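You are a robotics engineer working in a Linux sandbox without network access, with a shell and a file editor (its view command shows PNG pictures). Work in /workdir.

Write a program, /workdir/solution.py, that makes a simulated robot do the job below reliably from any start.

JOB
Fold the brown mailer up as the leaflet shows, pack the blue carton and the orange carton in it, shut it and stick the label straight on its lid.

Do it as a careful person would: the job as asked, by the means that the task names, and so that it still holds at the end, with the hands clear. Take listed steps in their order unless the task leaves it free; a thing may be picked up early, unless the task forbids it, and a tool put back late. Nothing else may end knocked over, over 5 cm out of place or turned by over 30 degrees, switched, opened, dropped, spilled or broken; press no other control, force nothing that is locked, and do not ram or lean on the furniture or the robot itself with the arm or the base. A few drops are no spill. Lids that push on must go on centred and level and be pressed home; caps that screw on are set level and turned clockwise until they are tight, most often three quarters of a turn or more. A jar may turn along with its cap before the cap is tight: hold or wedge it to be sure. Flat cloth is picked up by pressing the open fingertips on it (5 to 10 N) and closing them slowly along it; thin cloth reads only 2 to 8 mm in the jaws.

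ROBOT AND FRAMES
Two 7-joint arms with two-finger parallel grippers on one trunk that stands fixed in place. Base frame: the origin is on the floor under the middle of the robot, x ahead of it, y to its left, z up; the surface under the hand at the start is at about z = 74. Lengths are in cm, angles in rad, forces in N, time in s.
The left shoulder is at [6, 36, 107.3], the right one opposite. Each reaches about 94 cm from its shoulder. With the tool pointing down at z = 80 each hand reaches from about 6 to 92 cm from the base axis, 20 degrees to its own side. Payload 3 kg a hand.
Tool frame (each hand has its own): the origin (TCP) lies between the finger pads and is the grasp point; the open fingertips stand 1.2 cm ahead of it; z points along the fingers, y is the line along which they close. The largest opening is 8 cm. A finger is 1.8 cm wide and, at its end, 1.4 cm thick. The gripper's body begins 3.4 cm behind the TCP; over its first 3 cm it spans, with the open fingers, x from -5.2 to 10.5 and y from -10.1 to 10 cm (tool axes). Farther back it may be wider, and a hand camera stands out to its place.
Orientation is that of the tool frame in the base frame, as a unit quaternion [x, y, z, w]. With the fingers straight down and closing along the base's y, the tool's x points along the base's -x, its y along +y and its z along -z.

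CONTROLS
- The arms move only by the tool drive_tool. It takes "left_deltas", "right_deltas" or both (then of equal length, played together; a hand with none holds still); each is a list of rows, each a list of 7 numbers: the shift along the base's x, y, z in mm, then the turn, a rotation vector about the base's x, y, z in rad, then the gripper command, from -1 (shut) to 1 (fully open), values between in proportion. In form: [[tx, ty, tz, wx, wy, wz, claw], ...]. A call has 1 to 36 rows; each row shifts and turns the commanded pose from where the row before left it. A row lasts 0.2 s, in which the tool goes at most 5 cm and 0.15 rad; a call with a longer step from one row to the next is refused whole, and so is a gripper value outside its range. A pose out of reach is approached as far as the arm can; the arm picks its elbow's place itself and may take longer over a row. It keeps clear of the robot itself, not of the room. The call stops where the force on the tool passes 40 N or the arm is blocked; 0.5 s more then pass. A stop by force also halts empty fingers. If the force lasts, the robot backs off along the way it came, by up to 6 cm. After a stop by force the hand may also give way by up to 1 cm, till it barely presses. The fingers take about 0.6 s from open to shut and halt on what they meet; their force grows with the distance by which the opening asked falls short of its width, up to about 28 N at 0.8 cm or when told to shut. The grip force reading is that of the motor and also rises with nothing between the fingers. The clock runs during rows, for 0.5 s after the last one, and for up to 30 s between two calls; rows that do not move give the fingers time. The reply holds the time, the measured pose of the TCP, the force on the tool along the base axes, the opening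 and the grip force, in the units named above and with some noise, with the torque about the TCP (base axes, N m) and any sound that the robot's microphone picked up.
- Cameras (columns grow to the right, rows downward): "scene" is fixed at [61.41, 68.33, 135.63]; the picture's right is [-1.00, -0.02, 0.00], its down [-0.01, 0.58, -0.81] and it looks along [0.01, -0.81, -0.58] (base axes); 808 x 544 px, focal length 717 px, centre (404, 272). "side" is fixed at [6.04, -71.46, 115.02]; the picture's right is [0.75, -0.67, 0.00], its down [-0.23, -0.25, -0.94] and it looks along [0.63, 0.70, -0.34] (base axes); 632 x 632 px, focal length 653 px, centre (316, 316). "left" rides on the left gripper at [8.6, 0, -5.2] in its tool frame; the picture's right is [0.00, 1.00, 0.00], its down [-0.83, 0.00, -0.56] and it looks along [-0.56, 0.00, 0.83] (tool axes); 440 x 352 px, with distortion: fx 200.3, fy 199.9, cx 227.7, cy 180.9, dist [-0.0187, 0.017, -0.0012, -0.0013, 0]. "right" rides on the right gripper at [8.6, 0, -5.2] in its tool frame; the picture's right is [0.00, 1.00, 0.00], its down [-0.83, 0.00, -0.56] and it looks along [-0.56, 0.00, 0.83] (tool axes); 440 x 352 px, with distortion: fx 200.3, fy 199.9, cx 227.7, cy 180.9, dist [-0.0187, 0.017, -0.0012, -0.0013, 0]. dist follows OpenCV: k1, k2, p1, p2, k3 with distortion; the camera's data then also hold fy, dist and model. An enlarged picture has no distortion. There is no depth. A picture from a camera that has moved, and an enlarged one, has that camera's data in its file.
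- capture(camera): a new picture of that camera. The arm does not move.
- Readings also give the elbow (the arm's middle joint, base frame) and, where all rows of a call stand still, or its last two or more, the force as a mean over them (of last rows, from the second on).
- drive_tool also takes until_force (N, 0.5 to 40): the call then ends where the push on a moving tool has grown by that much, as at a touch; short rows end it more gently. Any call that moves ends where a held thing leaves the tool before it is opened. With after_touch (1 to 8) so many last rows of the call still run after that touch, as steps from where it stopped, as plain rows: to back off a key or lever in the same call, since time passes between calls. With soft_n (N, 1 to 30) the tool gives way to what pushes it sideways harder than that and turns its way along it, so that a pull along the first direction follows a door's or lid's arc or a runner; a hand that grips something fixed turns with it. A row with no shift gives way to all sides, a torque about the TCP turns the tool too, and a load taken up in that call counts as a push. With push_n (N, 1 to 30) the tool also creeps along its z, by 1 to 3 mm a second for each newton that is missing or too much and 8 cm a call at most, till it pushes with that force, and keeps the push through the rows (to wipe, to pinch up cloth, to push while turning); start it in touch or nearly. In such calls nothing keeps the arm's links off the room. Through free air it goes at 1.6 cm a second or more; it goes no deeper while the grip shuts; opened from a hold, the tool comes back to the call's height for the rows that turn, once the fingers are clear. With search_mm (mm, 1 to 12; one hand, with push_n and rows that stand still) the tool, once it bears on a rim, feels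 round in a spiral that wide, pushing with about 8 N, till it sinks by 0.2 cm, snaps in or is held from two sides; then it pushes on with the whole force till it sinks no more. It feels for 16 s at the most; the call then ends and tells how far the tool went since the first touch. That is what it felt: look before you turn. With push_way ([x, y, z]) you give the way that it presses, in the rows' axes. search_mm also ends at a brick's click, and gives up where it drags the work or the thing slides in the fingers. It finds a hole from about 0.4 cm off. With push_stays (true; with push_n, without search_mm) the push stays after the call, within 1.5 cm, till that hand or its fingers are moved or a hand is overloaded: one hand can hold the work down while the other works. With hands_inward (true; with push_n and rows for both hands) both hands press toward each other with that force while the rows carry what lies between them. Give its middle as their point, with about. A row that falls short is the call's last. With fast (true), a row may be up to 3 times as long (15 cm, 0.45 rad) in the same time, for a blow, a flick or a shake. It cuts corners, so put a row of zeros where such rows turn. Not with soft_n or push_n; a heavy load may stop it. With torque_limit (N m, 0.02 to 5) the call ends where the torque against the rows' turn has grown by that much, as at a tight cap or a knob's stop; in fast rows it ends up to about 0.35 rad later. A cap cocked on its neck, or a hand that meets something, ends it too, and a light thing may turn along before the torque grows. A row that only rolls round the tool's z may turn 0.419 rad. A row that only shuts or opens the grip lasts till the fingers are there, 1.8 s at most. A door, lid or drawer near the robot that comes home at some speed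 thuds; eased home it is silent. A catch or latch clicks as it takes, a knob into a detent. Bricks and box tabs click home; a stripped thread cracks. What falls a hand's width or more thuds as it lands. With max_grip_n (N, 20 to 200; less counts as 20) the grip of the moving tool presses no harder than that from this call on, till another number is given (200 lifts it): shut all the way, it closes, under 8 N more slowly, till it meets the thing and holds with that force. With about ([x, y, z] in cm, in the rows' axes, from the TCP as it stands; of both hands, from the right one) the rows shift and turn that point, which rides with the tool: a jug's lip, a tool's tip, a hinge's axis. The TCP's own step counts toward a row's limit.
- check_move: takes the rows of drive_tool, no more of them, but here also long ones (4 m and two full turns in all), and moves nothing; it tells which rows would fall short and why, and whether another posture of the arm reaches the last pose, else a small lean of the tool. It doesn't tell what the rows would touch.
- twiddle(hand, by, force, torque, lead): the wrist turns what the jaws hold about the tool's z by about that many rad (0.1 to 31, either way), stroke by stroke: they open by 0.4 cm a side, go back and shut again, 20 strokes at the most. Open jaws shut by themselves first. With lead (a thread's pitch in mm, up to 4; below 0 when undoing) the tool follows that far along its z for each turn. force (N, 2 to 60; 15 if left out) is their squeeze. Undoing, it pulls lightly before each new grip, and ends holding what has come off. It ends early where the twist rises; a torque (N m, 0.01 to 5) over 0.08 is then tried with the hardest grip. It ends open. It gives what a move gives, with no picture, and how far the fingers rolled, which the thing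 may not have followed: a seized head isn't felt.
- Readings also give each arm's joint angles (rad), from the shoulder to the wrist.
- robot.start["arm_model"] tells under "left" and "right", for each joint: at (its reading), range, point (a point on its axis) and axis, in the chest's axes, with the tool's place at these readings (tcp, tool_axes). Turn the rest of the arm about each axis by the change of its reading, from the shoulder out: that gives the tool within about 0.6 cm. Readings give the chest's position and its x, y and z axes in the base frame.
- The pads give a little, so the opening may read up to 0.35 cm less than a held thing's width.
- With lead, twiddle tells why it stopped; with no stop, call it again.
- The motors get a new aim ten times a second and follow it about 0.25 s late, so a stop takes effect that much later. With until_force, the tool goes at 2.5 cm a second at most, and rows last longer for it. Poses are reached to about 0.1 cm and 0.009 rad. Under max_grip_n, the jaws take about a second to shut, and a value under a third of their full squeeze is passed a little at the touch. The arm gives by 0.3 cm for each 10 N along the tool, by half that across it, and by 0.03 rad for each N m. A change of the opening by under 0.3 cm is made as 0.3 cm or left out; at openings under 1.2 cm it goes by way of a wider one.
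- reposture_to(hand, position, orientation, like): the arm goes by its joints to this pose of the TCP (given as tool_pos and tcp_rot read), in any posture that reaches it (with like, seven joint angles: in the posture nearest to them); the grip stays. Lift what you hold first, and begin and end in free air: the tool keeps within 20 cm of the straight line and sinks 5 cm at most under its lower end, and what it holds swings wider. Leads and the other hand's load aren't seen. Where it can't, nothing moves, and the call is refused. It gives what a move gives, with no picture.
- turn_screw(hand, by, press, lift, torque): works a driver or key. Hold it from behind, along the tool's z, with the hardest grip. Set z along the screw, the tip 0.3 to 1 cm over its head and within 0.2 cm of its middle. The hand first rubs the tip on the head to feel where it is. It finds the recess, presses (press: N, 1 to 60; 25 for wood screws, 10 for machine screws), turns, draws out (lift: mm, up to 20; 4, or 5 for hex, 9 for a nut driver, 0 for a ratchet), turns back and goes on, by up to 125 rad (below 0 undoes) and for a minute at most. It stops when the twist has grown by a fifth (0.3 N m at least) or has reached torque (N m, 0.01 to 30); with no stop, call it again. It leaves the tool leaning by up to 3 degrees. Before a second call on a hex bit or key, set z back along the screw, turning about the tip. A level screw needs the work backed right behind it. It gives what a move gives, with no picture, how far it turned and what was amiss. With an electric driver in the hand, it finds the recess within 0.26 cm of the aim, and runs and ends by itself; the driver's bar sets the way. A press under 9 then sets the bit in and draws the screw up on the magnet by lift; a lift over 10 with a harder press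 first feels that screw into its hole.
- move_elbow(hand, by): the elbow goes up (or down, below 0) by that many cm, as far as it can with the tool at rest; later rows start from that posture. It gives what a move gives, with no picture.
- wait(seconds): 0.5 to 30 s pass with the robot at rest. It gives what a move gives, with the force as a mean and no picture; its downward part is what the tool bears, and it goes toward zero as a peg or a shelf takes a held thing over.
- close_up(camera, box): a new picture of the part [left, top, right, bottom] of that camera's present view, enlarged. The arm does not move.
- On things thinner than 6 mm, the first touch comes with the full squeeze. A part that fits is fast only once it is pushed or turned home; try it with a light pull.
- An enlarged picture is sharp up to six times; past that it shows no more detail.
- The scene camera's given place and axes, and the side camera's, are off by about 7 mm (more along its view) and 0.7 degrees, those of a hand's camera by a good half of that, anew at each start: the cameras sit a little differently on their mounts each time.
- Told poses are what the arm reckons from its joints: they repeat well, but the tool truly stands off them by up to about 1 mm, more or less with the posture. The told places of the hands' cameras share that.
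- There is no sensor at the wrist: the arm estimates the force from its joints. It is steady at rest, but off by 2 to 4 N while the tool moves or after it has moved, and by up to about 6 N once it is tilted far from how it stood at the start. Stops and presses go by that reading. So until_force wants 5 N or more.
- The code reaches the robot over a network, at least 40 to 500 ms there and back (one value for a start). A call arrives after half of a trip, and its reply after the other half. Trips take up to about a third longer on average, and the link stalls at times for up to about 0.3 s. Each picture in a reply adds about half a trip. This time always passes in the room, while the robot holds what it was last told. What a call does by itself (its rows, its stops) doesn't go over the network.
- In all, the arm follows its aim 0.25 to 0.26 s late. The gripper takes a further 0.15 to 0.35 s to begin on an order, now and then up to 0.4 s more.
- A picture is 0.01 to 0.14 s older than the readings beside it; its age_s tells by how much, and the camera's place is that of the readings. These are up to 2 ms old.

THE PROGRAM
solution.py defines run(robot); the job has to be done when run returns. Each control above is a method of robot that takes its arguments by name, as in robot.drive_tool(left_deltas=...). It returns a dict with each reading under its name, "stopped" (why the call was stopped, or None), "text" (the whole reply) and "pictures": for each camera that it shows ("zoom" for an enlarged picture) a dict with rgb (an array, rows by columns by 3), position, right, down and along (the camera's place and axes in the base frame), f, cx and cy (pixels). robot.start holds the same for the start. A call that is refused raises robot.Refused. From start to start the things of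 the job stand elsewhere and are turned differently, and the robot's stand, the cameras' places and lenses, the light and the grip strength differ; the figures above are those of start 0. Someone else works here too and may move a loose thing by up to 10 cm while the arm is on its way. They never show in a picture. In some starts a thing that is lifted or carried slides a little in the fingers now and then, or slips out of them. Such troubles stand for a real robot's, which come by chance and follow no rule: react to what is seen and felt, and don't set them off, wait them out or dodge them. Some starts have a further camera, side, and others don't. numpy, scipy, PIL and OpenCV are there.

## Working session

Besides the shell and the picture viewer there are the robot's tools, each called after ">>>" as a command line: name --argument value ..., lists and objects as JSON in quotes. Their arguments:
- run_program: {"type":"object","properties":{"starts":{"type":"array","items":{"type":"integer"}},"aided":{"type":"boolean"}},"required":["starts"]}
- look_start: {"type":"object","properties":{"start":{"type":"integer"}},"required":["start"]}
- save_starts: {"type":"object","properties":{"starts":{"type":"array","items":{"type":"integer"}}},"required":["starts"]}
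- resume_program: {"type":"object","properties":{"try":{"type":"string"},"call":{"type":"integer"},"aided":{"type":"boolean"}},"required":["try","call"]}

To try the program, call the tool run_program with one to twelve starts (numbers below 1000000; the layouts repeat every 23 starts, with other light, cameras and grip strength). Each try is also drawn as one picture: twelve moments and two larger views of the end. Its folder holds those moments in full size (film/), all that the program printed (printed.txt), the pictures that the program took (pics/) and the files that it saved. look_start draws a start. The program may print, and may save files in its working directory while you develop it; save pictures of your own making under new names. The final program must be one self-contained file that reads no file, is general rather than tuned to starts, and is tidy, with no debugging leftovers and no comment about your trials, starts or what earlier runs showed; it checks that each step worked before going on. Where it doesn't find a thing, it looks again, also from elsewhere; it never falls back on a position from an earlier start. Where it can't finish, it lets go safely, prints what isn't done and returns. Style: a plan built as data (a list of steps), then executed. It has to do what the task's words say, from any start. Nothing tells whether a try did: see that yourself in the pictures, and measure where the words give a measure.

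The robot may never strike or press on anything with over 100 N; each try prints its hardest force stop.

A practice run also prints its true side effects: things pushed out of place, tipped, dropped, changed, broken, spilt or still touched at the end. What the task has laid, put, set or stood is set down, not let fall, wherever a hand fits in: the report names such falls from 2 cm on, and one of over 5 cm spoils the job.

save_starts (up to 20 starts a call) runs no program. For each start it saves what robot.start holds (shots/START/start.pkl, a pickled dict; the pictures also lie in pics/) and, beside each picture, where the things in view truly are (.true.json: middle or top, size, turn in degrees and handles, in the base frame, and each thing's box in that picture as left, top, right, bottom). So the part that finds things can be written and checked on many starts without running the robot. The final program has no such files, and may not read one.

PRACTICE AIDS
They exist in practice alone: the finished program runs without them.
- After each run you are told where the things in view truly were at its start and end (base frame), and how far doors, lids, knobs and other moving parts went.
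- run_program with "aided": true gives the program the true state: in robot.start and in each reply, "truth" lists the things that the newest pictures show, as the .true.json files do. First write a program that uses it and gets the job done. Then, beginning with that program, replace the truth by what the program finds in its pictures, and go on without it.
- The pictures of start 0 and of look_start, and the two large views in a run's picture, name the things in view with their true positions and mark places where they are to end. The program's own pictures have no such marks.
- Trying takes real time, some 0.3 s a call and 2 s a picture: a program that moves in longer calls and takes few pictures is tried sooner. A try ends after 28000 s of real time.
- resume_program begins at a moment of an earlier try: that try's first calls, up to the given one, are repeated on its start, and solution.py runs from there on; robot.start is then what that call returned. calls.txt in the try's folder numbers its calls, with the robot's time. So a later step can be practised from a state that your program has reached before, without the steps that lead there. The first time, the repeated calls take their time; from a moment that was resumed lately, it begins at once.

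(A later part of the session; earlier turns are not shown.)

>>> run_program --starts '[3]' --aided true

```text
start 3: the program ran to its end; ended at 3 s after 6 calls; force stops 0; side effects: none; picture: runs/003_start3/film.png
truly, at the start (base frame, cm): brown mailer middle [64.2, 0.5, 74.1], turned 61.0 degrees; blue carton middle [71.0, -18.9, 75.1], turned -33.0 degrees; brown mailer inside top [63.8, 0.7, 74.3], turned 61.0 degrees; orange carton middle [74.5, -32.8, 75.1], turned 35.0 degrees; label middle [79.2, 35.7, 81.5], turned -124.0 degrees; brown mailer right lid wing middle [54.8, 16.7, 74.1], turned to 0.0 degrees (shut 90.0, open 0.0); brown mailer tuck flap middle [43.7, 12.0, 74.1], turned to -0.0 degrees (shut 90.0, open 0.0); brown mailer lid middle [50.2, 8.3, 74.1], turned to -0.0 degrees (shut 90.0, open 0.0); brown mailer right back ear middle [62.5, 13.8, 74.1], turned to 0.0 degrees (shut 90.0, open 0.0); brown mailer left inner wall middle [55.7, -14.7, 74.1], turned to 0.0 degrees (shut 90.0, open 0.0); brown mailer back wall middle [57.1, 4.4, 74.1], turned to -0.0 degrees (shut 90.0, open 0.0); brown mailer left wall top middle [57.1, -12.1, 74.1], turned to 0.0 degrees (shut 90.0, open 0.0); brown mailer left front ear middle [65.8, -12.8, 74.1], turned to -0.0 degrees (shut 90.0, open 0.0); brown mailer left outer wall middle [58.5, -9.5, 74.1], turned to -0.0 degrees (shut 90.0, open 0.0); brown mailer left lid wing middle [45.5, -0.1, 74.1], turned to 0.0 degrees (shut 90.0, open 0.0); brown mailer right outer wall middle [69.8, 10.5, 74.1], turned to -0.0 degrees (shut 90.0, open 0.0)
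truly, at the end (base frame, cm): brown mailer middle [64.2, 0.5, 74.1], turned 61.0 degrees; blue carton middle [71.0, -18.9, 75.1], turned -33.0 degrees; brown mailer inside top [63.8, 0.7, 74.3], turned 61.0 degrees; orange carton middle [74.5, -32.8, 75.1], turned 35.0 degrees; label middle [79.2, 35.7, 81.5], turned -124.0 degrees; brown mailer right lid wing middle [54.8, 16.7, 74.1], turned to 0.0 degrees (shut 90.0, open 0.0); brown mailer tuck flap middle [43.7, 12.0, 74.1], turned to -0.0 degrees (shut 90.0, open 0.0); brown mailer lid middle [50.2, 8.3, 74.1], turned to -0.0 degrees (shut 90.0, open 0.0); brown mailer right back ear middle [62.5, 13.8, 74.1], turned to 0.0 degrees (shut 90.0, open 0.0); brown mailer left inner wall middle [55.7, -14.7, 74.1], turned to 0.0 degrees (shut 90.0, open 0.0); brown mailer back wall middle [57.1, 4.4, 74.1], turned to -0.0 degrees (shut 90.0, open 0.0); brown mailer left wall top middle [57.1, -12.1, 74.1], turned to 0.0 degrees (shut 90.0, open 0.0); brown mailer left front ear middle [65.8, -12.8, 74.1], turned to -0.0 degrees (shut 90.0, open 0.0); brown mailer left outer wall middle [58.5, -9.5, 74.1], turned to -0.0 degrees (shut 90.0, open 0.0); brown mailer left lid wing middle [45.5, -0.1, 74.1], turned to 0.0 degrees (shut 90.0, open 0.0); brown mailer right outer wall middle [69.8, 10.5, 74.1], turned to -0.0 degrees (shut 90.0, open 0.0)
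truly, parts that move: brown mailer right lid wing turns from 90 (shut) to 0 (open) degrees: 0 at the start, 0 to 0 on the way, 0 at the end; brown mailer tuck flap turns from 90 (shut) to 0 (open) degrees: -0 at the start, -0 to -0 on the way, -0 at the end; brown mailer lid turns from 90 (shut) to 0 (open) degrees: -0 at the start, -0 to -0 on the way, -0 at the end; brown mailer right back ear turns from 90 (shut) to 0 (open) degrees: 0 at the start, 0 to 0 on the way, 0 at the end; brown mailer left inner wall turns from 90 (shut) to 0 (open) degrees: 0 at the start, 0 to 0 on the way, 0 at the end; brown mailer back wall turns from 90 (shut) to 0 (open) degrees: -0 at the start, -0 to -0 on the way, -0 at the end; brown mailer left wall top turns from 90 (shut) to 0 (open) degrees: 0 at the start, 0 to 0 on the way, 0 at the end; brown mailer left front ear turns from 90 (shut) to 0 (open) degrees: -0 at the start, -0 to -0 on the way, -0 at the end
 [[64.5, -14.2, 74.1]], 'moves': 'turns', 'axis': [-0.87, 0.49, 0.0], 'pivot': [67.1, -10.9, 74.1], 'now': -0.0, 'shut_open': [90.0, 0.0]}, {'name': 'brown mailer left outer wall', 'centre': [58.5, -9.5, 74.1], 'moves': 'turns', 'axis': [-0.87, 0.49, 0.0], 'pivot': [59.8, -7.2, 74.1], 'now': -0.0, 'shut_open': [90.0, 0.0]}, {'name': 'brown mailer left lid wing', 'centre': [45.5, -0.1, 74.1], 'handles': [[43.6, -1.0, 74.1]], 'moves': 'turns', 'axis': [-0.87, 0.49, 0.0], 'pivot': [46.6, 1.5, 74.1], 'now': 0.0, 'shut_open': [90.0, 0.0]}, {'name': 'brown mailer right outer wall', 'centre': [69.8, 10.5, 74.1], 'moves': 'turns', 'axis': [0.87, -0.49, 0.0], 'pivot': [68.5, 8.2, 74.1], 'now': -0.0, 'shut_open': [90.0, 0.0]}]
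1.39 times; it has an f, cx and cy of its own
{'position': array([ 35.16, -70.43, 135.34]), 'right': array([ 0.8793, -0.4763,  0.    ]), 'down': array([-0.2836, -0.5235, -0.8034]), 'along': array([ 0.3827,  0.7064, -0.5954]), 'f': 1042.4, 'cx': 244.5, 'cy': 323.6, 'age_s': 0.111} (544, 808, 3)
3.89 times; it has an f, cx and cy of its own
{'position': array([ 35.16, -70.43, 135.34]), 'right': array([ 0.8793, -0.4763,  0.    ]), 'down': array([-0.2836, -0.5235, -0.8034]), 'along': array([ 0.3827,  0.7064, -0.5954]), 'f': 2903.8, 'cx': -474.2, 'cy': 784.9, 'age_s': 0.107} (544, 808, 3)
3.20 times; it has an f, cx and cy of its own
{'position': array([ 35.16, -70.43, 135.34]), 'right': array([ 0.8793, -0.4763,  0.    ]), 'down': array([-0.2836, -0.5235, -0.8034]), 'along': array([ 0.3827,  0.7064, -0.5954]), 'f': 2391.4, 'cx': -484.8, 'cy': 550.4, 'age_s': 0.102} (544, 808, 3)
3.40 times; it has an f, cx and cy of its own
{'position': array([ 35.16, -70.43, 135.34]), 'right': array([ 0.8793, -0.4763,  0.    ]), 'down': array([-0.2836, -0.5235, -0.8034]), 'along': array([ 0.3827,  0.7064, -0.5954]), 'f': 2540.9, 'cx': -160.4, 'cy': 346.8, 'age_s': 0.132} (544, 808, 3)
3.20 times; it has an f, cx and cy of its own
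{'position': array([ 35.16, -70.43, 135.34]), 'right': array([ 0.8793, -0.4763,  0.    ]), 'down': array([-0.2836, -0.5235, -0.8034]), 'along': array([ 0.3827,  0.7064, -0.5954]), 'f': 2391.4, 'cx': -484.8, 'cy': 70.4, 'age_s': 0.104} (544, 808, 3)
2.37 times; it has an f, cx and cy of its own
{'position': array([ 35.16, -70.43, 135.34]), 'right': array([ 0.8793, -0.4763,  0.    ]), 'down': array([-0.2836, -0.5235, -0.8034]), 'along': array([ 0.3827,  0.7064, -0.5954]), 'f': 1767.6, 'cx': 697.3, 'cy': 170.3, 'age_s': 0.133} (544, 808, 3)
```

```bash
cd /workdir; ls runs/003_start3 runs/003_start3/pics; cat runs/003_start3/calls.txt; head -c 6000 runs/003_start3/printed.txt
```

```text
runs/003_start3:
calls.txt
film
film.png
pics
printed.txt
solution.py

runs/003_start3/pics:
000_left.json
000_left.png
000_right.json
000_right.png
000_scene.json
000_scene.png
000_side.json
000_side.png
001_zoom.json
001_zoom.png
002_zoom.json
002_zoom.png
003_zoom.json
003_zoom.png
004_zoom.json
004_zoom.png
005_zoom.json
005_zoom.png
006_zoom.json
006_zoom.png
1 0.2 s close_up
2 0.6 s close_up
3 1.0 s close_up
4 1.5 s close_up
5 1.9 s close_up
6 2.3 s close_up
[{'name': 'brown mailer', 'centre': [64.2, 0.5, 74.1], 'size': [17.6, 10.8, 0.3], 'yaw': 61.0, 'tilt': 0, 'foot_top_z': [74.0, 74.3]}, {'name': 'blue carton', 'centre': [71.0, -18.9, 75.1], 'size': [4.6, 6.8, 2.2], 'yaw': -33.0, 'tilt': 0, 'foot_top_z': [74.0, 76.2]}, {'name': 'brown mailer inside', 'top': [63.8, 0.7, 74.3], 'size': [13.2, 8.1], 'yaw': 61.0}, {'name': 'orange carton', 'centre': [74.5, -32.8, 75.1], 'size': [4.6, 6.8, 2.2], 'yaw': 35.0, 'tilt': 0, 'foot_top_z': [74.0, 76.2]}, {'name': 'label', 'centre': [79.2, 35.7, 81.5], 'size': [5.0, 7.5, 0.0], 'yaw': -124.0, 'tilt': 0, 'foot_top_z': [81.5, 81.6]}, {'name': 'brown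 mailer right lid wing', 'centre': [54.8, 16.7, 74.1], 'handles': [[54.7, 18.8, 74.1]], 'moves': 'turns', 'axis': [0.87, -0.49, 0.0], 'pivot': [54.1, 14.9, 74.1], 'now': 0.0, 'shut_open': [90.0, 0.0]}, {'name': 'brown mailer tuck flap', 'centre': [43.7, 12.0, 74.1], 'handles': [[42.4, 12.7, 74.1]], 'moves': 'turns', 'axis': [0.49, 0.87, 0.0], 'pivot': [45.7, 10.8, 74.1], 'now': -0.0, 'shut_open': [90.0, 0.0]}, {'name': 'brown mailer lid', 'centre': [50.2, 8.3, 74.1], 'moves': 'turns', 'axis': [0.49, 0.87, 0.0], 'pivot': [54.8, 5.7, 74.1], 'now': -0.0, 'shut_open': [90.0, 0.0]}, {'name': 'brown mailer right back ear', 'centre': [62.5, 13.8, 74.1], 'handles': [[63.8, 15.3, 74.1]], 'moves': 'turns', 'axis': [0.87, -0.49, 0.0], 'pivot': [61.2, 11.9, 74.1], 'now': 0.0, 'shut_open': [90.0, 0.0]}, {'name': 'brown mailer left inner wall', 'centre': [55.7, -14.7, 74.1], 'handles': [[54.8, -16.3, 74.1]], 'moves': 'turns', 'axis': [-0.87, 0.49, 0.0], 'pivot': [56.9, -12.4, 74.1], 'now': 0.0, 'shut_open': [90.0, 0.0]}, {'name': 'brown mailer back wall', 'centre': [57.1, 4.4, 74.1], 'moves': 'turns', 'axis': [0.49, 0.87, 0.0], 'pivot': [59.4, 3.1, 74.1], 'now': -0.0, 'shut_open': [90.0, 0.0]}, {'name': 'brown mailer left wall top', 'centre': [57.1, -12.1, 74.1], 'moves': 'turns', 'axis': [-0.87, 0.49, 0.0], 'pivot': [57.3, -11.8, 74.1], 'now': 0.0, 'shut_open': [90.0, 0.0]}, {'name': 'brown mailer left front ear', 'centre': [65.8, -12.8, 74.1], 'handles': [[64.5, -14.2, 74.1]], 'moves': 'turns', 'axis': [-0.87, 0.49, 0.0], 'pivot': [67.1, -10.9, 74.1], 'now': -0.0, 'shut_open': [90.0, 0.0]}, {'name': 'brown mailer left outer wall', 'centre': [58.5, -9.5, 74.1], 'moves': 'turns', 'axis': [-0.87, 0.49, 0.0], 'pivot': [59.8, -7.2, 74.1], 'now': -0.0, 'shut_open': [90.0, 0.0]}, {'name':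 'brown mailer left lid wing', 'centre': [45.5, -0.1, 74.1], 'handles': [[43.6, -1.0, 74.1]], 'moves': 'turns', 'axis': [-0.87, 0.49, 0.0], 'pivot': [46.6, 1.5, 74.1], 'now': 0.0, 'shut_open': [90.0, 0.0]}, {'name': 'brown mailer right outer wall', 'centre': [69.8, 10.5, 74.1], 'moves': 'turns', 'axis': [0.87, -0.49, 0.0], 'pivot': [68.5, 8.2, 74.1], 'now': -0.0, 'shut_open': [90.0, 0.0]}]
1.39 times; it has an f, cx and cy of its own
{'position': array([ 35.16, -70.43, 135.34]), 'right': array([ 0.8793, -0.4763,  0.    ]), 'down': array([-0.2836, -0.5235, -0.8034]), 'along': array([ 0.3827,  0.7064, -0.5954]), 'f': 1042.4, 'cx': 244.5, 'cy': 323.6, 'age_s': 0.111} (544, 808, 3)
3.89 times; it has an f, cx and cy of its own
{'position': array([ 35.16, -70.43, 135.34]), 'right': array([ 0.8793, -0.4763,  0.    ]), 'down': array([-0.2836, -0.5235, -0.8034]), 'along': array([ 0.3827,  0.7064, -0.5954]), 'f': 2903.8, 'cx': -474.2, 'cy': 784.9, 'age_s': 0.107} (544, 808, 3)
3.20 times; it has an f, cx and cy of its own
{'position': array([ 35.16, -70.43, 135.34]), 'right': array([ 0.8793, -0.4763,  0.    ]), 'down': array([-0.2836, -0.5235, -0.8034]), 'along': array([ 0.3827,  0.7064, -0.5954]), 'f': 2391.4, 'cx': -484.8, 'cy': 550.4, 'age_s': 0.102} (544, 808, 3)
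3.40 times; it has an f, cx and cy of its own
{'position': array([ 35.16, -70.43, 135.34]), 'right': array([ 0.8793, -0.4763,  0.    ]), 'down': array([-0.2836, -0.5235, -0.8034]), 'along': array([ 0.3827,  0.7064, -0.5954]), 'f': 2540.9, 'cx': -160.4, 'cy': 346.8, 'age_s': 0.132} (544, 808, 3)
3.20 times; it has an f, cx and cy of its own
{'position': array([ 35.16, -70.43, 135.34]), 'right': array([ 0.8793, -0.4763,  0.    ]), 'down': array([-0.2836, -0.5235, -0.8034]), 'along': array([ 0.3827,  0.7064, -0.5954]), 'f': 2391.4, 'cx': -484.8, 'cy': 70.4, 'age_s': 0.104} (544, 808, 3)
2.37 times; it has an f, cx and cy of its own
{'position': array([ 35.16, -70.43, 135.34]), 'right': array([ 0.8793, -0.4763,  0.    ]), 'down': array([-0.2836, -0.5235, -0.8034]), 'along': array([ 0.3827,  0.7064, -0.5954]), 'f': 1767.6, 'cx': 697.3, 'cy': 170.3, 'age_s': 0.133} (544, 808, 3)
```

```bash
cd /workdir; python3 -c "
from PIL import Image
M=Image.new('RGB',(808*2,544*2))
for i in range(4):
    M.paste(Image.open(f'runs/003_start3/pics/00{i+2}_zoom.png'),((i%2)*808,(i//2)*544))
M.save('v/leaf.png')"
```

```text
(no output)
```

View /workdir/v/leaf.png

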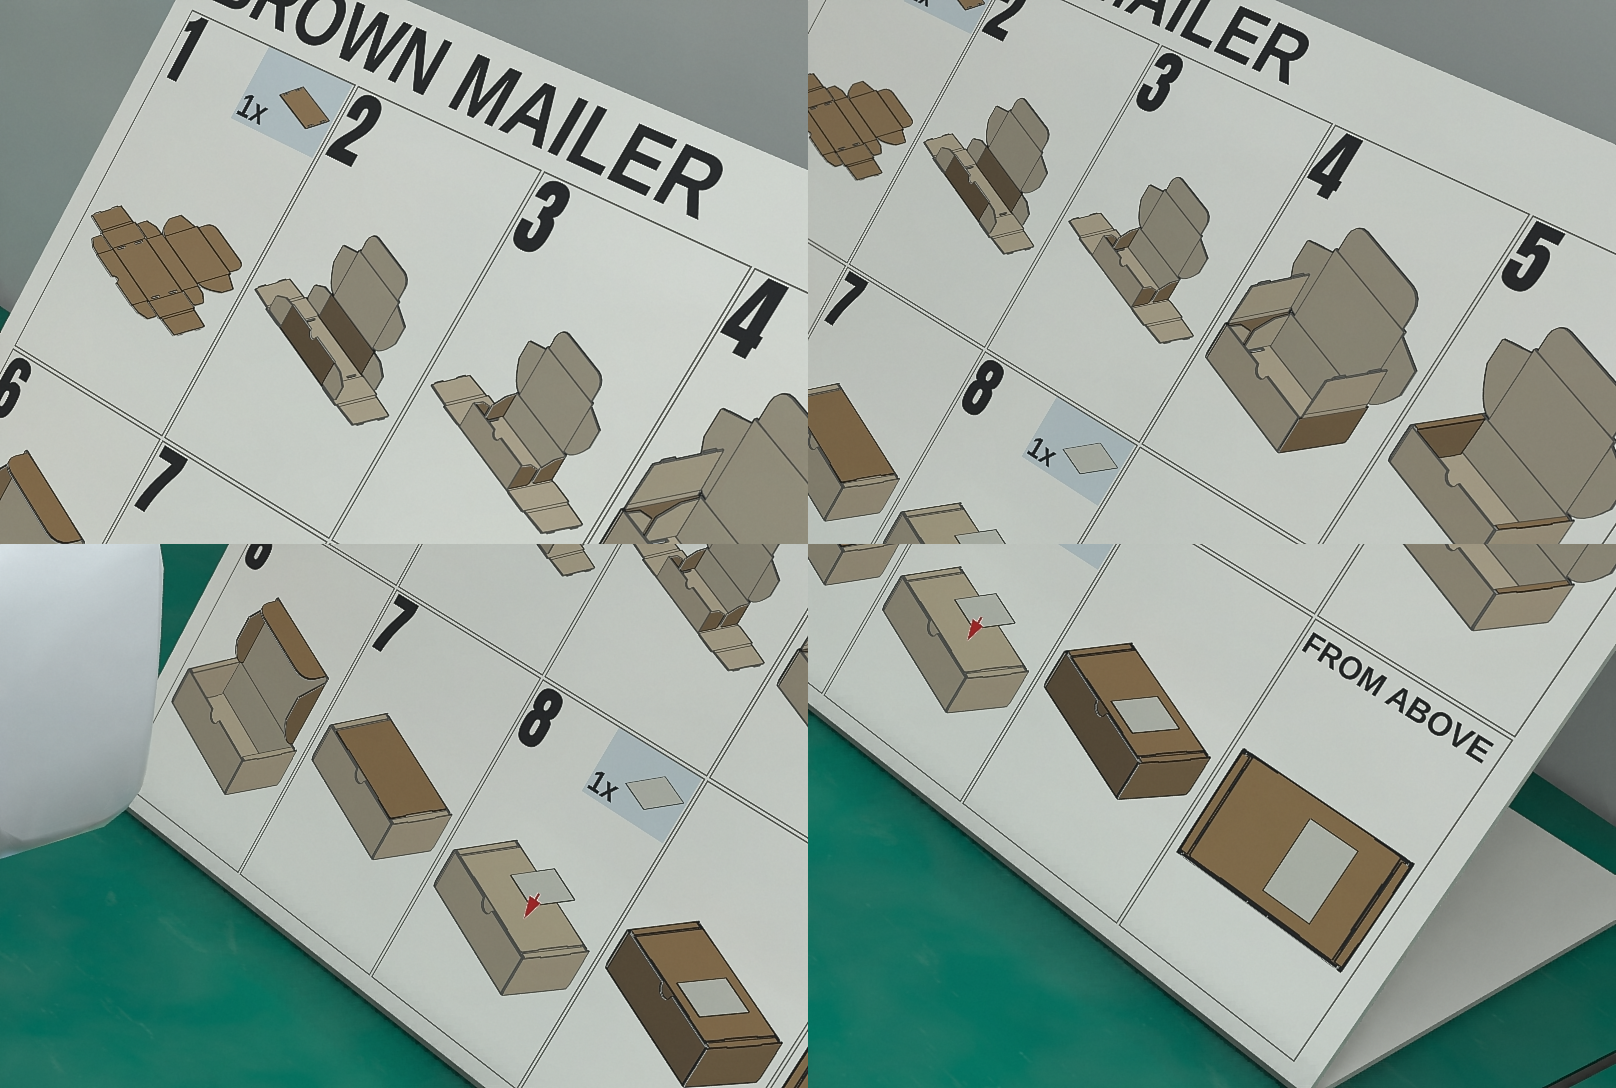

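View /workdir/runs/003_start3/pics/006_zoom.png

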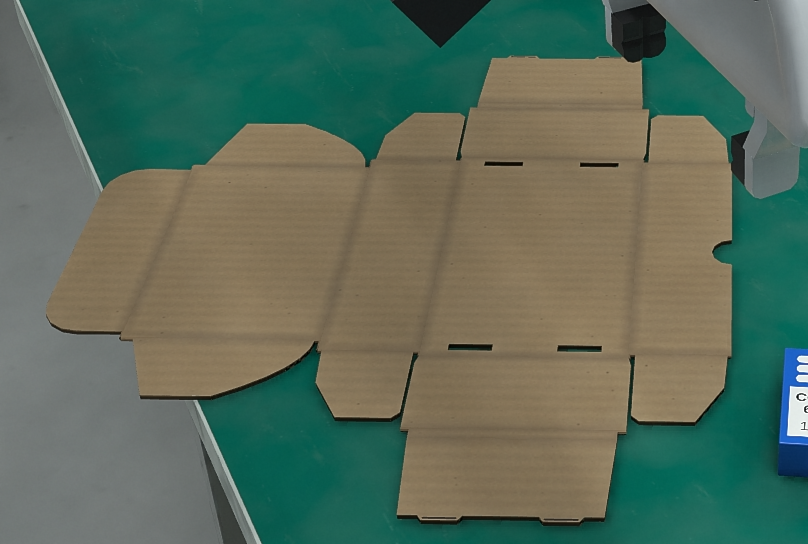

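```bash
cd /workdir; python3 -c "import mujoco" ; pip list 2>/dev/null; which gcc g++ cc; cat > solution.py <<'EOF'
import numpy as np, pickle, time
from scipy.spatial.transform import Rotation as Ro
def rows(p0,q0,p1,R1,g,n):
    d=(np.array(p1)-p0)*10/n
    w=(R1*Ro.from_quat(q0).inv()).as_rotvec()/n
    return [[*map(float,d),*map(float,w),g]]*n
def run(robot):
    s=robot.start
    t=time.time()
    # left camera straight down over the blank
    R=Ro.from_rotvec([0,0.595,0])*Ro.from_quat([0,1,0,0])
    r=robot.drive_tool(left_deltas=rows(np.array(s['left_tool_pos']),s['left_tcp_rot'],[60,-5,104],R,1,10))
    print(time.time()-t, r['text'], list(r['pictures']), [k for k in r])
    for b in [(0,0,220,176),(220,0,440,176),(0,176,220,352),(220,176,440,352),(110,88,330,264)]:
        r=robot.close_up(camera='left',box=list(b))
    r=robot.close_up(camera='side',box=[330,150,500,250])
    r=robot.drive_tool(right_deltas=[[0,0,0,0,0,0,-1]])
    print(time.time()-t, r['text'], list(r['pictures']))
    r=robot.close_up(camera='side',box=[330,150,500,250])
    r=robot.wait(seconds=0.5)
    print(time.time()-t, r['text'], list(r['pictures']), len(r.get('truth',[])))
    print(robot.check_move(right_deltas=[[400,0,0,0,0,0,-1],[300,0,0,0,0,0,-1]]))
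    print(dir(robot))
EOF
```

```text
which: no gcc in (/usr/local/sbin:/usr/local/bin:/usr/sbin:/usr/bin:/sbin:/bin)
which: no g++ in (/usr/local/sbin:/usr/local/bin:/usr/sbin:/usr/bin:/sbin:/bin)
which: no cc in (/usr/local/sbin:/usr/local/bin:/usr/sbin:/usr/bin:/sbin:/bin)
```

>>> run_program --starts '[0]' --aided true

```text
start 0: the program ran to its end; ended at 9 s after 11 calls; force stops 0; side effects: none; picture: runs/004_start0/film.png
truly, at the start (base frame, cm): brown mailer middle [59.4, -3.4, 74.1], turned -157.0 degrees; blue carton middle [61.6, -42.2, 75.1], turned 76.0 degrees; brown mailer inside top [59.6, -3.8, 74.3], turned -157.0 degrees; orange carton middle [51.9, -35.5, 75.1], turned 75.0 degrees; label middle [69.2, 24.1, 81.5], turned -77.0 degrees; brown mailer left front ear middle [66.4, 8.1, 74.1], turned to -0.0 degrees (shut 90.0, open 0.0); brown mailer right lid wing middle [56.7, -21.9, 74.1], turned to 0.0 degrees (shut 90.0, open 0.0); brown mailer front wall middle [56.3, 4.0, 74.1], turned to 0.0 degrees (shut 90.0, open 0.0); label feeder middle [73.6, 25.2, 77.7], turned -77.0 degrees; brown mailer left outer wall middle [70.0, 1.0, 74.1], turned to -0.0 degrees (shut 90.0, open 0.0); brown mailer left wall top middle [72.8, 2.2, 74.1], turned to 0.0 degrees (shut 90.0, open 0.0); brown mailer right back ear middle [52.5, -14.9, 74.1], turned to 0.0 degrees (shut 90.0, open 0.0); brown mailer tuck flap middle [68.5, -25.1, 74.1], turned to -0.0 degrees (shut 90.0, open 0.0); brown mailer left inner wall middle [75.5, 3.3, 74.1], turned to 0.0 degrees (shut 90.0, open 0.0); brown mailer right front ear middle [46.3, -0.3, 74.1], turned to -0.0 degrees (shut 90.0, open 0.0); brown mailer lid middle [65.6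, -18.1, 74.1], turned to -0.0 degrees (shut 90.0, open 0.0)
truly, at the end (base frame, cm): brown mailer middle [59.4, -3.4, 74.1], turned -157.0 degrees; blue carton middle [61.6, -42.2, 75.1], turned 76.0 degrees; brown mailer inside top [59.6, -3.8, 74.3], turned -157.0 degrees; orange carton middle [51.9, -35.5, 75.1], turned 75.0 degrees; label middle [69.2, 24.1, 81.5], turned -77.0 degrees; brown mailer back wall middle [62.5, -10.9, 74.1], turned to -0.0 degrees (shut 90.0, open 0.0); brown mailer front wall middle [56.3, 4.0, 74.1], turned to 0.0 degrees (shut 90.0, open 0.0); brown mailer right outer wall middle [48.8, -7.9, 74.1], turned to -0.0 degrees (shut 90.0, open 0.0); brown mailer right lid wing middle [56.7, -21.9, 74.1], turned to 0.0 degrees (shut 90.0, open 0.0); brown mailer left outer wall middle [70.0, 1.0, 74.1], turned to -0.0 degrees (shut 90.0, open 0.0); brown mailer right back ear middle [52.5, -14.9, 74.1], turned to 0.0 degrees (shut 90.0, open 0.0); brown mailer left back ear middle [72.5, -6.5, 74.1], turned to 0.0 degrees (shut 90.0, open 0.0); brown mailer lid middle [65.6, -18.1, 74.1], turned to -0.0 degrees (shut 90.0, open 0.0); brown mailer right front ear middle [46.3, -0.3, 74.1], turned to -0.0 degrees (shut 90.0, open 0.0); brown mailer left front ear middle [66.4, 8.1, 74.1], turned to -0.0 degrees (shut 90.0, open 0.0); brown mailer right wall top middle [46.0, -9.0, 74.1], turned to -0.0 degrees (shut 90.0, open 0.0)
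truly, parts that move: brown mailer left front ear turns from 90 (shut) to 0 (open) degrees: -0 at the start, -0 to -0 on the way, -0 at the end; brown mailer right lid wing turns from 90 (shut) to 0 (open) degrees: 0 at the start, 0 to 0 on the way, 0 at the end; brown mailer front wall turns from 90 (shut) to 0 (open) degrees: 0 at the start, 0 to 0 on the way, 0 at the end; brown mailer left outer wall turns from 90 (shut) to 0 (open) degrees: -0 at the start, -0 to -0 on the way, -0 at the end; brown mailer left wall top turns from 90 (shut) to 0 (open) degrees: 0 at the start, 0 to 0 on the way, 0 at the end; brown mailer right back ear turns from 90 (shut) to 0 (open) degrees: 0 at the start, 0 to 0 on the way, 0 at the end; brown mailer tuck flap turns from 90 (shut) to 0 (open) degrees: -0 at the start, -0 to -0 on the way, -0 at the end; brown mailer left inner wall turns from 90 (shut) to 0 (open) degrees: 0 at the start, 0 to 0 on the way, 0 at the end
'shut_open': [90.0, 0.0]}, {'name': 'brown mailer front wall', 'centre': [56.3, 4.0, 74.1], 'moves': 'turns', 'axis': [0.92, 0.39, 0.0], 'pivot': [57.3, 1.6, 74.1], 'now': 0.0, 'shut_open': [90.0, 0.0]}, {'name': 'brown mailer right outer wall', 'centre': [48.8, -7.9, 74.1], 'moves': 'turns', 'axis': [-0.39, 0.92, 0.0], 'pivot': [51.3, -6.8, 74.1], 'now': -0.0, 'shut_open': [90.0, 0.0]}, {'name': 'brown mailer right lid wing', 'centre': [56.7, -21.9, 74.1], 'handles': [[55.6, -23.6, 74.1]], 'moves': 'turns', 'axis': [-0.39, 0.92, 0.0], 'pivot': [58.4, -20.9, 74.1], 'now': 0.0, 'shut_open': [90.0, 0.0]}, {'name': 'brown mailer left outer wall', 'centre': [70.0, 1.0, 74.1], 'moves': 'turns', 'axis': [0.39, -0.92, 0.0], 'pivot': [67.6, 0.0, 74.1], 'now': -0.0, 'shut_open': [90.0, 0.0]}, {'name': 'brown mailer right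 back ear', 'centre': [52.5, -14.9, 74.1], 'handles': [[50.6, -15.3, 74.1]], 'moves': 'turns', 'axis': [-0.39, 0.92, 0.0], 'pivot': [54.7, -14.2, 74.1], 'now': 0.0, 'shut_open': [90.0, 0.0]}, {'name': 'brown mailer left back ear', 'centre': [72.5, -6.5, 74.1], 'handles': [[74.0, -5.5, 74.1]], 'moves': 'turns', 'axis': [0.39, -0.92, 0.0], 'pivot': [70.4, -7.6, 74.1], 'now': 0.0, 'shut_open': [90.0, 0.0]}, {'name': 'brown mailer lid', 'centre': [65.6, -18.1, 74.1], 'moves': 'turns', 'axis': [-0.92, -0.39, 0.0], 'pivot': [63.5, -13.3, 74.1], 'now': -0.0, 'shut_open': [90.0, 0.0]}, {'name': 'brown mailer right front ear', 'centre': [46.3, -0.3, 74.1], 'handles': [[44.8, -1.4, 74.1]], 'moves': 'turns', 'axis': [-0.39, 0.92, 0.0], 'pivot': [48.4, 0.8, 74.1], 'now': -0.0, 'shut_open': [90.0, 0.0]}, {'name': 'brown mailer left front ear', 'centre': [66.4, 8.1, 74.1], 'handles': [[68.2, 8.4, 74.1]], 'moves': 'turns', 'axis': [0.39, -0.92, 0.0], 'pivot': [64.1, 7.4, 74.1], 'now': -0.0, 'shut_open': [90.0, 0.0]}, {'name': 'brown mailer right wall top', 'centre': [46.0, -9.0, 74.1], 'moves': 'turns', 'axis': [-0.39, 0.92, 0.0], 'pivot': [46.4, -8.9, 74.1], 'now': -0.0, 'shut_open': [90.0, 0.0]}], 'pictures': {}}
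['Refused', '__class__', '__delattr__', '__dict__', '__dir__', '__doc__', '__eq__', '__firstlineno__', '__format__', '__ge__', '__getattr__', '__getattribute__', '__getstate__', '__gt__', '__hash__', '__init__', '__init_subclass__', '__le__', '__lt__', '__module__', '__ne__', '__new__', '__reduce__', '__reduce_ex__', '__repr__', '__setattr__', '__sizeof__', '__static_attributes__', '__str__', '__subclasshook__', '__weakref__', '_answer', '_n', 'start']
```

```bash
cd /workdir; cut -c1-500 runs/004_start0/printed.txt | head -70; ls runs/004_start0/pics | grep png; cat runs/004_start0/calls.txt
```

```text
2.870715379714966 t: 2.9
left_tool_pos: [59.98, -4.92, 103.99]
left_tcp_rot: [-0.001, 0.956, -0.002, -0.293]
left_ft_force: [0.8, -1.5, 0.5]
left_moment: [0.05, 0.16, -0.15]
left_grip_width: 8.0
left_grasp_force: 0.0
left_joint angles: [0.464, 0.993, 0.206, 0.613, 0.183, 2.033, 0.665]
left_elbow: [32.79, 20.6, 117.78]
right_tool_pos: [51.17, -34.42, 103.11]
right_tcp_rot: [0.0, 1.0, 0.0, 0.0]
right_ft_force: [-0.7, 0.2, 0.5]
right_moment: [0.06, -0.08, 0.01]
right_grip_width: 8.0
right_grasp_force: 0.1
right_joint angles: [0.016, -0.239, 0.019, 2.443, 0.005, 0.935, 0.031]
right_elbow: [6.5, -35.79, 140.01]
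left joints allow a turn about the tool's z of: [4.363, -1.396]
chest position: [0.03, 0.01, 107.29]
chest axes: [[1.0, -0.0001, -0.0003], [0.0001, 1.0, 0.0001], [0.0003, -0.0001, 1.0]] [] ['stopped', 'text', 't', 'left_tool_pos', 'left_tcp_rot', 'left_ft_force', 'left_moment', 'left_grip_width', 'left_grasp_force', 'left_joint angles', 'left_elbow', 'right_tool_pos', 'right_tcp_rot', 'right_ft_force', 'right_moment', 'right_grip_width', 'right_grasp_force', 'right_joint angles', 'right_elbow', "left joints allow a turn about the tool's z of", 'chest position', 'chest axes', 'truth', 'pictures'
11.429310321807861 t: 7.1
left_tool_pos: [59.96, -4.9, 104.02]
left_tcp_rot: [-0.001, 0.956, -0.002, -0.294]
left_ft_force: [0.8, -1.6, 0.2]
left_mean force: [0.97, -1.43, 0.2]
left_moment: [0.19, 0.12, -0.24]
left_grip_width: 8.0
left_grasp_force: 0.1
left_joint angles: [0.464, 0.995, 0.208, 0.609, 0.183, 2.035, 0.665]
left_elbow: [32.9, 20.61, 117.77]
right_tool_pos: [51.14, -34.41, 103.12]
right_tcp_rot: [0.0, 1.0, 0.0, 0.0]
right_ft_force: [-0.7, 0.6, 0.8]
right_mean force: [-0.68, 0.58, 0.77]
right_moment: [0.0, -0.06, -0.01]
right_grip_width: 0.0
right_grasp_force: 21.7
right_joint angles: [0.016, -0.237, 0.019, 2.443, 0.005, 0.935, 0.031]
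right_elbow: [6.6, -35.82, 139.98]
right joints allow a turn about the tool's z of: [2.094, -3.84]
chest position: [-0.0, 0.02, 107.29]
chest axes: [[1.0, 0.0, 0.0], [0.0, 1.0, 0.0], [0.0, 0.0, 1.0]] []
14.278907299041748 t: 8.8
left_tool_pos: [59.96, -4.9, 104.02]
left_tcp_rot: [0.0, 0.956, -0.002, -0.293]
left_ft_force: [1.1, -1.6, 0.3]
left_mean force: [0.97, -1.49, 0.23]
left_moment: [0.19, 0.13, -0.25]
left_grip_width: 8.0
left_grasp_force: 0.2
left_joint angles: [0.464, 0.995, 0.208, 0.609, 0.183, 2.035, 0.665]
left_elbow: [32.9, 20.61, 117.77]
right_tool_pos: [51.14, -34.41, 103.12]
right_tcp_rot: [0.0, 1.0, 0.0, 0.0]
right_ft_force: [-0.7, 0.6, 0.8]
right_mean force: [-0.69, 0.58, 0.75]
right_moment: [0.0, -0.05, -0.01]
right_grip_width: 0.0
right_grasp_force: 21.8
right_joint angles: [0.016, -0.237, 0.019, 2.443, 0.005, 0.935, 0.031]
right_elbow: [6.6, -35.82, 139.98]
chest position: [-0.0, 0.02, 107.29]
chest axes: [[1.0, 0.0, 0.0], [0.0, 1.0, 0.0], [0.0, 0.0, 1.0]] [] 16
{'stopped': None, 'text': 'right hand would fall short: row 1, 2 (row 1: the arm is stretched; short by 6.4 cm and 0.0 rad; no clear posture reaches the last pose from here)', 'right hand would fall short': 'row 1, 2 (row 1: the arm is stretched; short by 6.4 cm and 0.0 rad; no clear posture reaches the last pose from here)', 'truth': [{'name': 'brown mailer', 'centre': [59.4, -3.4, 74.1], 'size': [17.6, 10.8, 0.3], 'yaw': -157.0, 'tilt': 0, 'foot_top_z': [74.0, 74.3]}, {'name': 'blue carton', '
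['Refused', '__class__', '__delattr__', '__dict__', '__dir__', '__doc__', '__eq__', '__firstlineno__', '__format__', '__ge__', '__getattr__', '__getattribute__', '__getstate__', '__gt__', '__hash__', '__init__', '__init_subclass__', '__le__', '__lt__', '__module__', '__ne__', '__new__', '__reduce__', '__reduce_ex__', '__repr__', '__setattr__', '__sizeof__', '__static_attributes__', '__str__', '__subclasshook__', '__weakref__', '_answer', '_n', 'start']
000_left.png
000_right.png
000_scene.png
000_side.png
002_zoom.png
003_zoom.png
004_zoom.png
005_zoom.png
006_zoom.png
007_zoom.png
010_zoom.png
1 2.9 s drive_tool
2 3.2 s close_up
3 3.6 s close_up
4 4.1 s close_up
5 4.5 s close_up
6 4.9 s close_up
7 5.4 s close_up
8 7.1 s drive_tool
9 7.4 s close_up
10 8.8 s wait
11 9.1 s check_move
```

```bash
cd /workdir; python3 -c "
from PIL import Image
d='runs/004_start0/pics/'
a=[Image.open(d+f'00{i}_zoom.png') for i in (2,3,4,5)]
print(a[0].size)
w,h=a[0].size
M=Image.new('RGB',(w*2+632,max(h*2,632)))
for i in range(4): M.paste(a[i],((i%2)*w,(i//2)*h))
M.paste(Image.open(d+'010_zoom.png'),(2*w,0))
M.save('v/a.png')"
```

```text
(440, 351)
```

View /workdir/v/a.png

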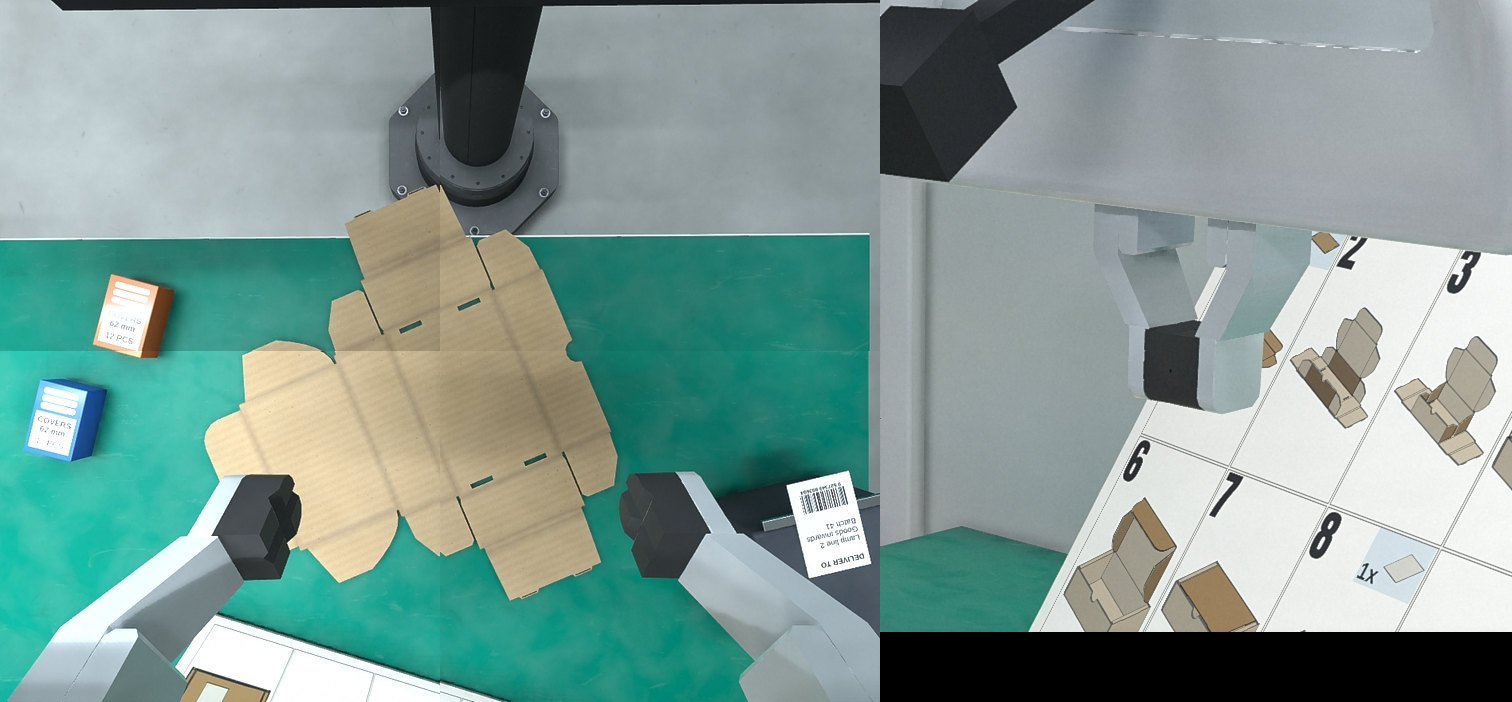

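```bash
cd /workdir
cat > lib.py <<'EOF'
import numpy as np, time, pickle, math
from scipy.spatial.transform import Rotation as Ro, Slerp
np.set_printoptions(precision=2, suppress=True, linewidth=200)
A=lambda *v: np.array(v,float)
def unit(v): v=np.asarray(v,float); return v/np.linalg.norm(v)
def frame(z,y):
    z=unit(z); y=np.asarray(y,float); y=unit(y-z*(y@z)); return Ro.from_matrix(np.column_stack([np.cross(y,z),y,z]))
def framex(z,x):
    z=unit(z); x=np.asarray(x,float); x=unit(x-z*(x@z)); return Ro.from_matrix(np.column_stack([x,np.cross(z,x),z]))
DOWN=Ro.from_quat([0,1,0,0])
rad=np.radians
def Rz(d): return Ro.from_rotvec([0,0,rad(d)])
def Rx(d): return Ro.from_rotvec([rad(d),0,0])
def Ry(d): return Ro.from_rotvec([0,rad(d),0])
class Bot:
    def __init__(s,robot):
        s.r=robot; s.last=robot.start; s.truth={}; s.note(robot.start)
        s.cmd={h:s.pose(h) for h in('left','right')}
        s.g={h:s.last[h+'_grip_width'] for h in('left','right')}
        s.n=0
    def note(s,r):
        if 'left_tool_pos' in r: s.last=r
        for t in r.get('truth',[]) or []: s.truth[t['name'].replace('brown mailer ','')]=dict(t,t=s.last['t'])
        return r
    def pose(s,h): return np.array(s.last[h+'_tool_pos']),Ro.from_quat(s.last[h+'_tcp_rot'])
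    def F(s,h): return np.array(s.last.get(h+'_mean force',s.last[h+'_ft_force']))
    def sync(s,h): s.cmd[h]=s.pose(h)
    def rows(s,h,way,v,w):
        """way: list of (pos,rot,width or None); returns list per segment of the needed rows"""
        p,R=s.cmd[h]; out=[]
        for q,Q,g in way:
            out.append(max(1,math.ceil(max(np.linalg.norm(q-p)/(v*.2),(Q*R.inv()).magnitude()/(w*.2))-1e-6))); p,R=q,Q
        return out
    def go(s,left=None,right=None,v=20,w=.7,hold=0,**kw):
        ways={h:(x if isinstance(x,list) else [x]) for h,x in(('left',left),('right',right)) if x is not None}
        for h in ways:
            p,R=s.cmd[h]; g=s.g[h]; L=[]
            for e in ways[h]:
                e=tuple(e)+(None,)*(3-len(e))
                p=p if e[0] is None else np.array(e[0],float); R=R if e[1] is None else e[1]; g=g if e[2] is None else e[2]
                L.append((p,R,g))
            ways[h]=L
        m=max(len(x) for x in ways.values())
        for h in ways: ways[h]+= [ways[h][-1]]*(m-len(ways[h]))
        ns=np.max([s.rows(h,ways[h],v,w) for h in ways],axis=0)
        rows={}
        for h in ways:
            p,R=s.cmd[h]; rr=[]
            for n,(q,Q,g) in zip(ns,ways[h]):
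                rr+=[[*map(float,(q-p)*10/n),*map(float,(Q*R.inv()).as_rotvec()/n),float(np.clip(g/4-1,-1,1))]]*int(n); p,R=q,Q
            rr+=[[0,0,0,0,0,0,rr[-1][6]]]*hold
            rows[h]=rr; s.cmd[h]=(p,R); s.g[h]=g
        N=len(rr)
        for i in range(0,N,36):
            r=s.note(s.r.drive_tool(**{h+'_deltas':rows[h][i:i+36] for h in rows},**kw)); s.n+=1
            if r['stopped']:
                print('  STOP',r['t'],r['stopped'])
                for h in ways: s.sync(h)
                break
        return r
    def one(s,h,way,**kw): return s.go(**{h:way},**kw)
    def wait(s,t=.5): s.n+=1; return s.note(s.r.wait(seconds=t))
    def cap(s,c): s.n+=1; return s.note(s.r.capture(camera=c))['pictures'][c]
    def zoom(s,c,box): s.n+=1; return s.note(s.r.close_up(camera=c,box=[int(x) for x in box]))['pictures']['zoom']
    def zoom_at(s,c,P,half):
        cam=s.r.start['pictures'][c] if c not in getattr(s,'cams',{}) else s.cams[c]
        d=np.array(P)-cam['position']; z=d@cam['along']
        u=cam['cx']+cam['f']*(d@cam['right'])/z; v=cam['cy']+cam['f']*(d@cam['down'])/z; k=cam['f']*half/z
        H,W=cam['rgb'].shape[:2]; ky=k*H/W
        return s.zoom(c,[max(0,u-k),max(0,v-ky),min(W,u+k),min(H,v+ky)])
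    def st(s,tag='',hands=('left','right')):
        print(f"#{s.n} t={s.last['t']} {tag}",*[f"{h[0].upper()} p{s.pose(h)[0]} e{s.pose(h)[0]-s.cmd[h][0]} F{s.F(h)} w{s.last[h+'_grip_width']}" for h in hands])
    def tr(s,tag=''):
        m=s.truth.get('brown mailer',{})
        ab=lambda n:''.join(w[0] for w in n.split())
        print('    T',tag,m.get('centre'),m.get('yaw'),m.get('tilt'),' '.join(f"{ab(n)}={t['now']:.0f}{'' if t['t']==s.last['t'] else '?'}" for n,t in sorted(s.truth.items()) if 'now' in t))
EOF
cat > mk.sh <<'EOF'
#!/bin/bash
cd /workdir; cat lib.py "$@" > solution.py; python3 -m py_compile solution.py
EOF
chmod +x mk.sh
cat > e1.py <<'EOF'
def run(robot):
    b=Bot(robot)
    # blank from above, in zoomed tiles
    R=Ry(34)*DOWN
    b.go(left=([58,-7,100],R))
    b.cap('left')
    for box in [(90,70,230,182),(190,70,330,182),(90,150,230,262),(190,150,330,262),(140,190,280,302)]: b.zoom('left',box)
    b.go(left=([55,30,105],DOWN))
    c=robot.start['pictures']['side']
    P=c['position']+c['along']*52+c['down']*2
    R=frame(c['down'],-c['right'])
    b.go(right=(P,R,8)); b.st()
    b.zoom_at('side',P-c['down']*8,15); b.zoom_at('side',P-c['down']*1.5,7)
    b.go(right=(P,R,0),hold=3)
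    b.zoom_at('side',P-c['down']*1.5,4.5)
    R=framex(c['down'],-c['right'])
    b.go(right=(P,R,0)); b.st()
    b.zoom_at('side',P-c['down']*8,15); b.zoom_at('side',P-c['down']*1.5,4.5)
    print(b.last['right_tcp_rot'],R.as_quat())
EOF
./mk.sh e1.py
```

```text
(no output)
```

>>> run_program --starts '[0]'

```text
start 0: the program ran to its end; ended at 18 s after 16 calls; force stops 0; side effects: none; picture: runs/005_start0/film.png
truly, at the start (base frame, cm): brown mailer middle [59.4, -3.4, 74.1], turned -157.0 degrees; blue carton middle [61.6, -42.2, 75.1], turned 76.0 degrees; brown mailer inside top [59.6, -3.8, 74.3], turned -157.0 degrees; orange carton middle [51.9, -35.5, 75.1], turned 75.0 degrees; label middle [69.2, 24.1, 81.5], turned -77.0 degrees; brown mailer left front ear middle [66.4, 8.1, 74.1], turned to -0.0 degrees (shut 90.0, open 0.0); brown mailer right lid wing middle [56.7, -21.9, 74.1], turned to 0.0 degrees (shut 90.0, open 0.0); brown mailer front wall middle [56.3, 4.0, 74.1], turned to 0.0 degrees (shut 90.0, open 0.0); label feeder middle [73.6, 25.2, 77.7], turned -77.0 degrees; brown mailer left outer wall middle [70.0, 1.0, 74.1], turned to -0.0 degrees (shut 90.0, open 0.0); brown mailer left wall top middle [72.8, 2.2, 74.1], turned to 0.0 degrees (shut 90.0, open 0.0); brown mailer right back ear middle [52.5, -14.9, 74.1], turned to 0.0 degrees (shut 90.0, open 0.0); brown mailer tuck flap middle [68.5, -25.1, 74.1], turned to -0.0 degrees (shut 90.0, open 0.0); brown mailer left inner wall middle [75.5, 3.3, 74.1], turned to 0.0 degrees (shut 90.0, open 0.0); brown mailer right front ear middle [46.3, -0.3, 74.1], turned to -0.0 degrees (shut 90.0, open 0.0); brown mailer lid middle [65.6, -18.1,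 74.1], turned to -0.0 degrees (shut 90.0, open 0.0)
truly, at the end (base frame, cm): brown mailer middle [59.4, -3.4, 74.1], turned -157.0 degrees; blue carton middle [61.6, -42.2, 75.1], turned 76.0 degrees; brown mailer inside top [59.6, -3.8, 74.3], turned -157.0 degrees; orange carton middle [51.9, -35.5, 75.1], turned 75.0 degrees; label middle [69.2, 24.1, 81.5], turned -77.0 degrees; brown mailer right lid wing middle [56.7, -21.9, 74.1], turned to 0.0 degrees (shut 90.0, open 0.0); brown mailer right back ear middle [52.5, -14.9, 74.1], turned to 0.0 degrees (shut 90.0, open 0.0); brown mailer right inner wall middle [43.3, -10.1, 74.1], turned to -0.0 degrees (shut 90.0, open 0.0); label feeder middle [73.6, 25.2, 77.7], turned -77.0 degrees; brown mailer right wall top middle [46.0, -9.0, 74.1], turned to -0.0 degrees (shut 90.0, open 0.0); brown mailer right outer wall middle [48.8, -7.9, 74.1], turned to -0.0 degrees (shut 90.0, open 0.0); brown mailer tuck flap middle [68.5, -25.1, 74.1], turned to -0.0 degrees (shut 90.0, open 0.0); brown mailer lid middle [65.6, -18.1, 74.1], turned to -0.0 degrees (shut 90.0, open 0.0); brown mailer left front ear middle [66.4, 8.1, 74.1], turned to -0.0 degrees (shut 90.0, open 0.0); brown mailer front wall middle [56.3, 4.0, 74.1], turned to 0.0 degrees (shut 90.0, open 0.0); brown mailer back wall middle [62.5, -10.9, 74.1], turned to -0.0 degrees (shut 90.0, open 0.0)
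truly, parts that move: brown mailer left front ear turns from 90 (shut) to 0 (open) degrees: -0 at the start, -0 to -0 on the way, -0 at the end; brown mailer right lid wing turns from 90 (shut) to 0 (open) degrees: 0 at the start, 0 to 0 on the way, 0 at the end; brown mailer front wall turns from 90 (shut) to 0 (open) degrees: 0 at the start, 0 to 0 on the way, 0 at the end; brown mailer left outer wall turns from 90 (shut) to 0 (open) degrees: -0 at the start, -0 to -0 on the way, -0 at the end; brown mailer left wall top turns from 90 (shut) to 0 (open) degrees: 0 at the start, 0 to 0 on the way, 0 at the end; brown mailer right back ear turns from 90 (shut) to 0 (open) degrees: 0 at the start, 0 to 0 on the way, 0 at the end; brown mailer tuck flap turns from 90 (shut) to 0 (open) degrees: -0 at the start, -0 to -0 on the way, -0 at the end; brown mailer left inner wall turns from 90 (shut) to 0 (open) degrees: 0 at the start, 0 to 0 on the way, 0 at the end
#9 t=9.7  L p[ 54.99  29.99 105.  ] e[-0.01 -0.01  0.  ] F[ 0.3 -1.  -0.5] w8.0 R p[ 38.12 -35.47  95.51] e[-0.03 -0.01  0.  ] F[-0.4  0.8 -0.3] w8.0
#14 t=16.5  L p[ 55.03  29.99 104.98] e[ 0.03 -0.01 -0.02] F[ 0.2 -1.7 -0.2] w8.0 R p[ 38.15 -35.48  95.47] e[ 0.   -0.02 -0.04] F[ 0.2  0.5 -1.6] w0.0
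[0.352, 0.92, -0.161, -0.062] [ 0.35  0.92 -0.16 -0.06]
```

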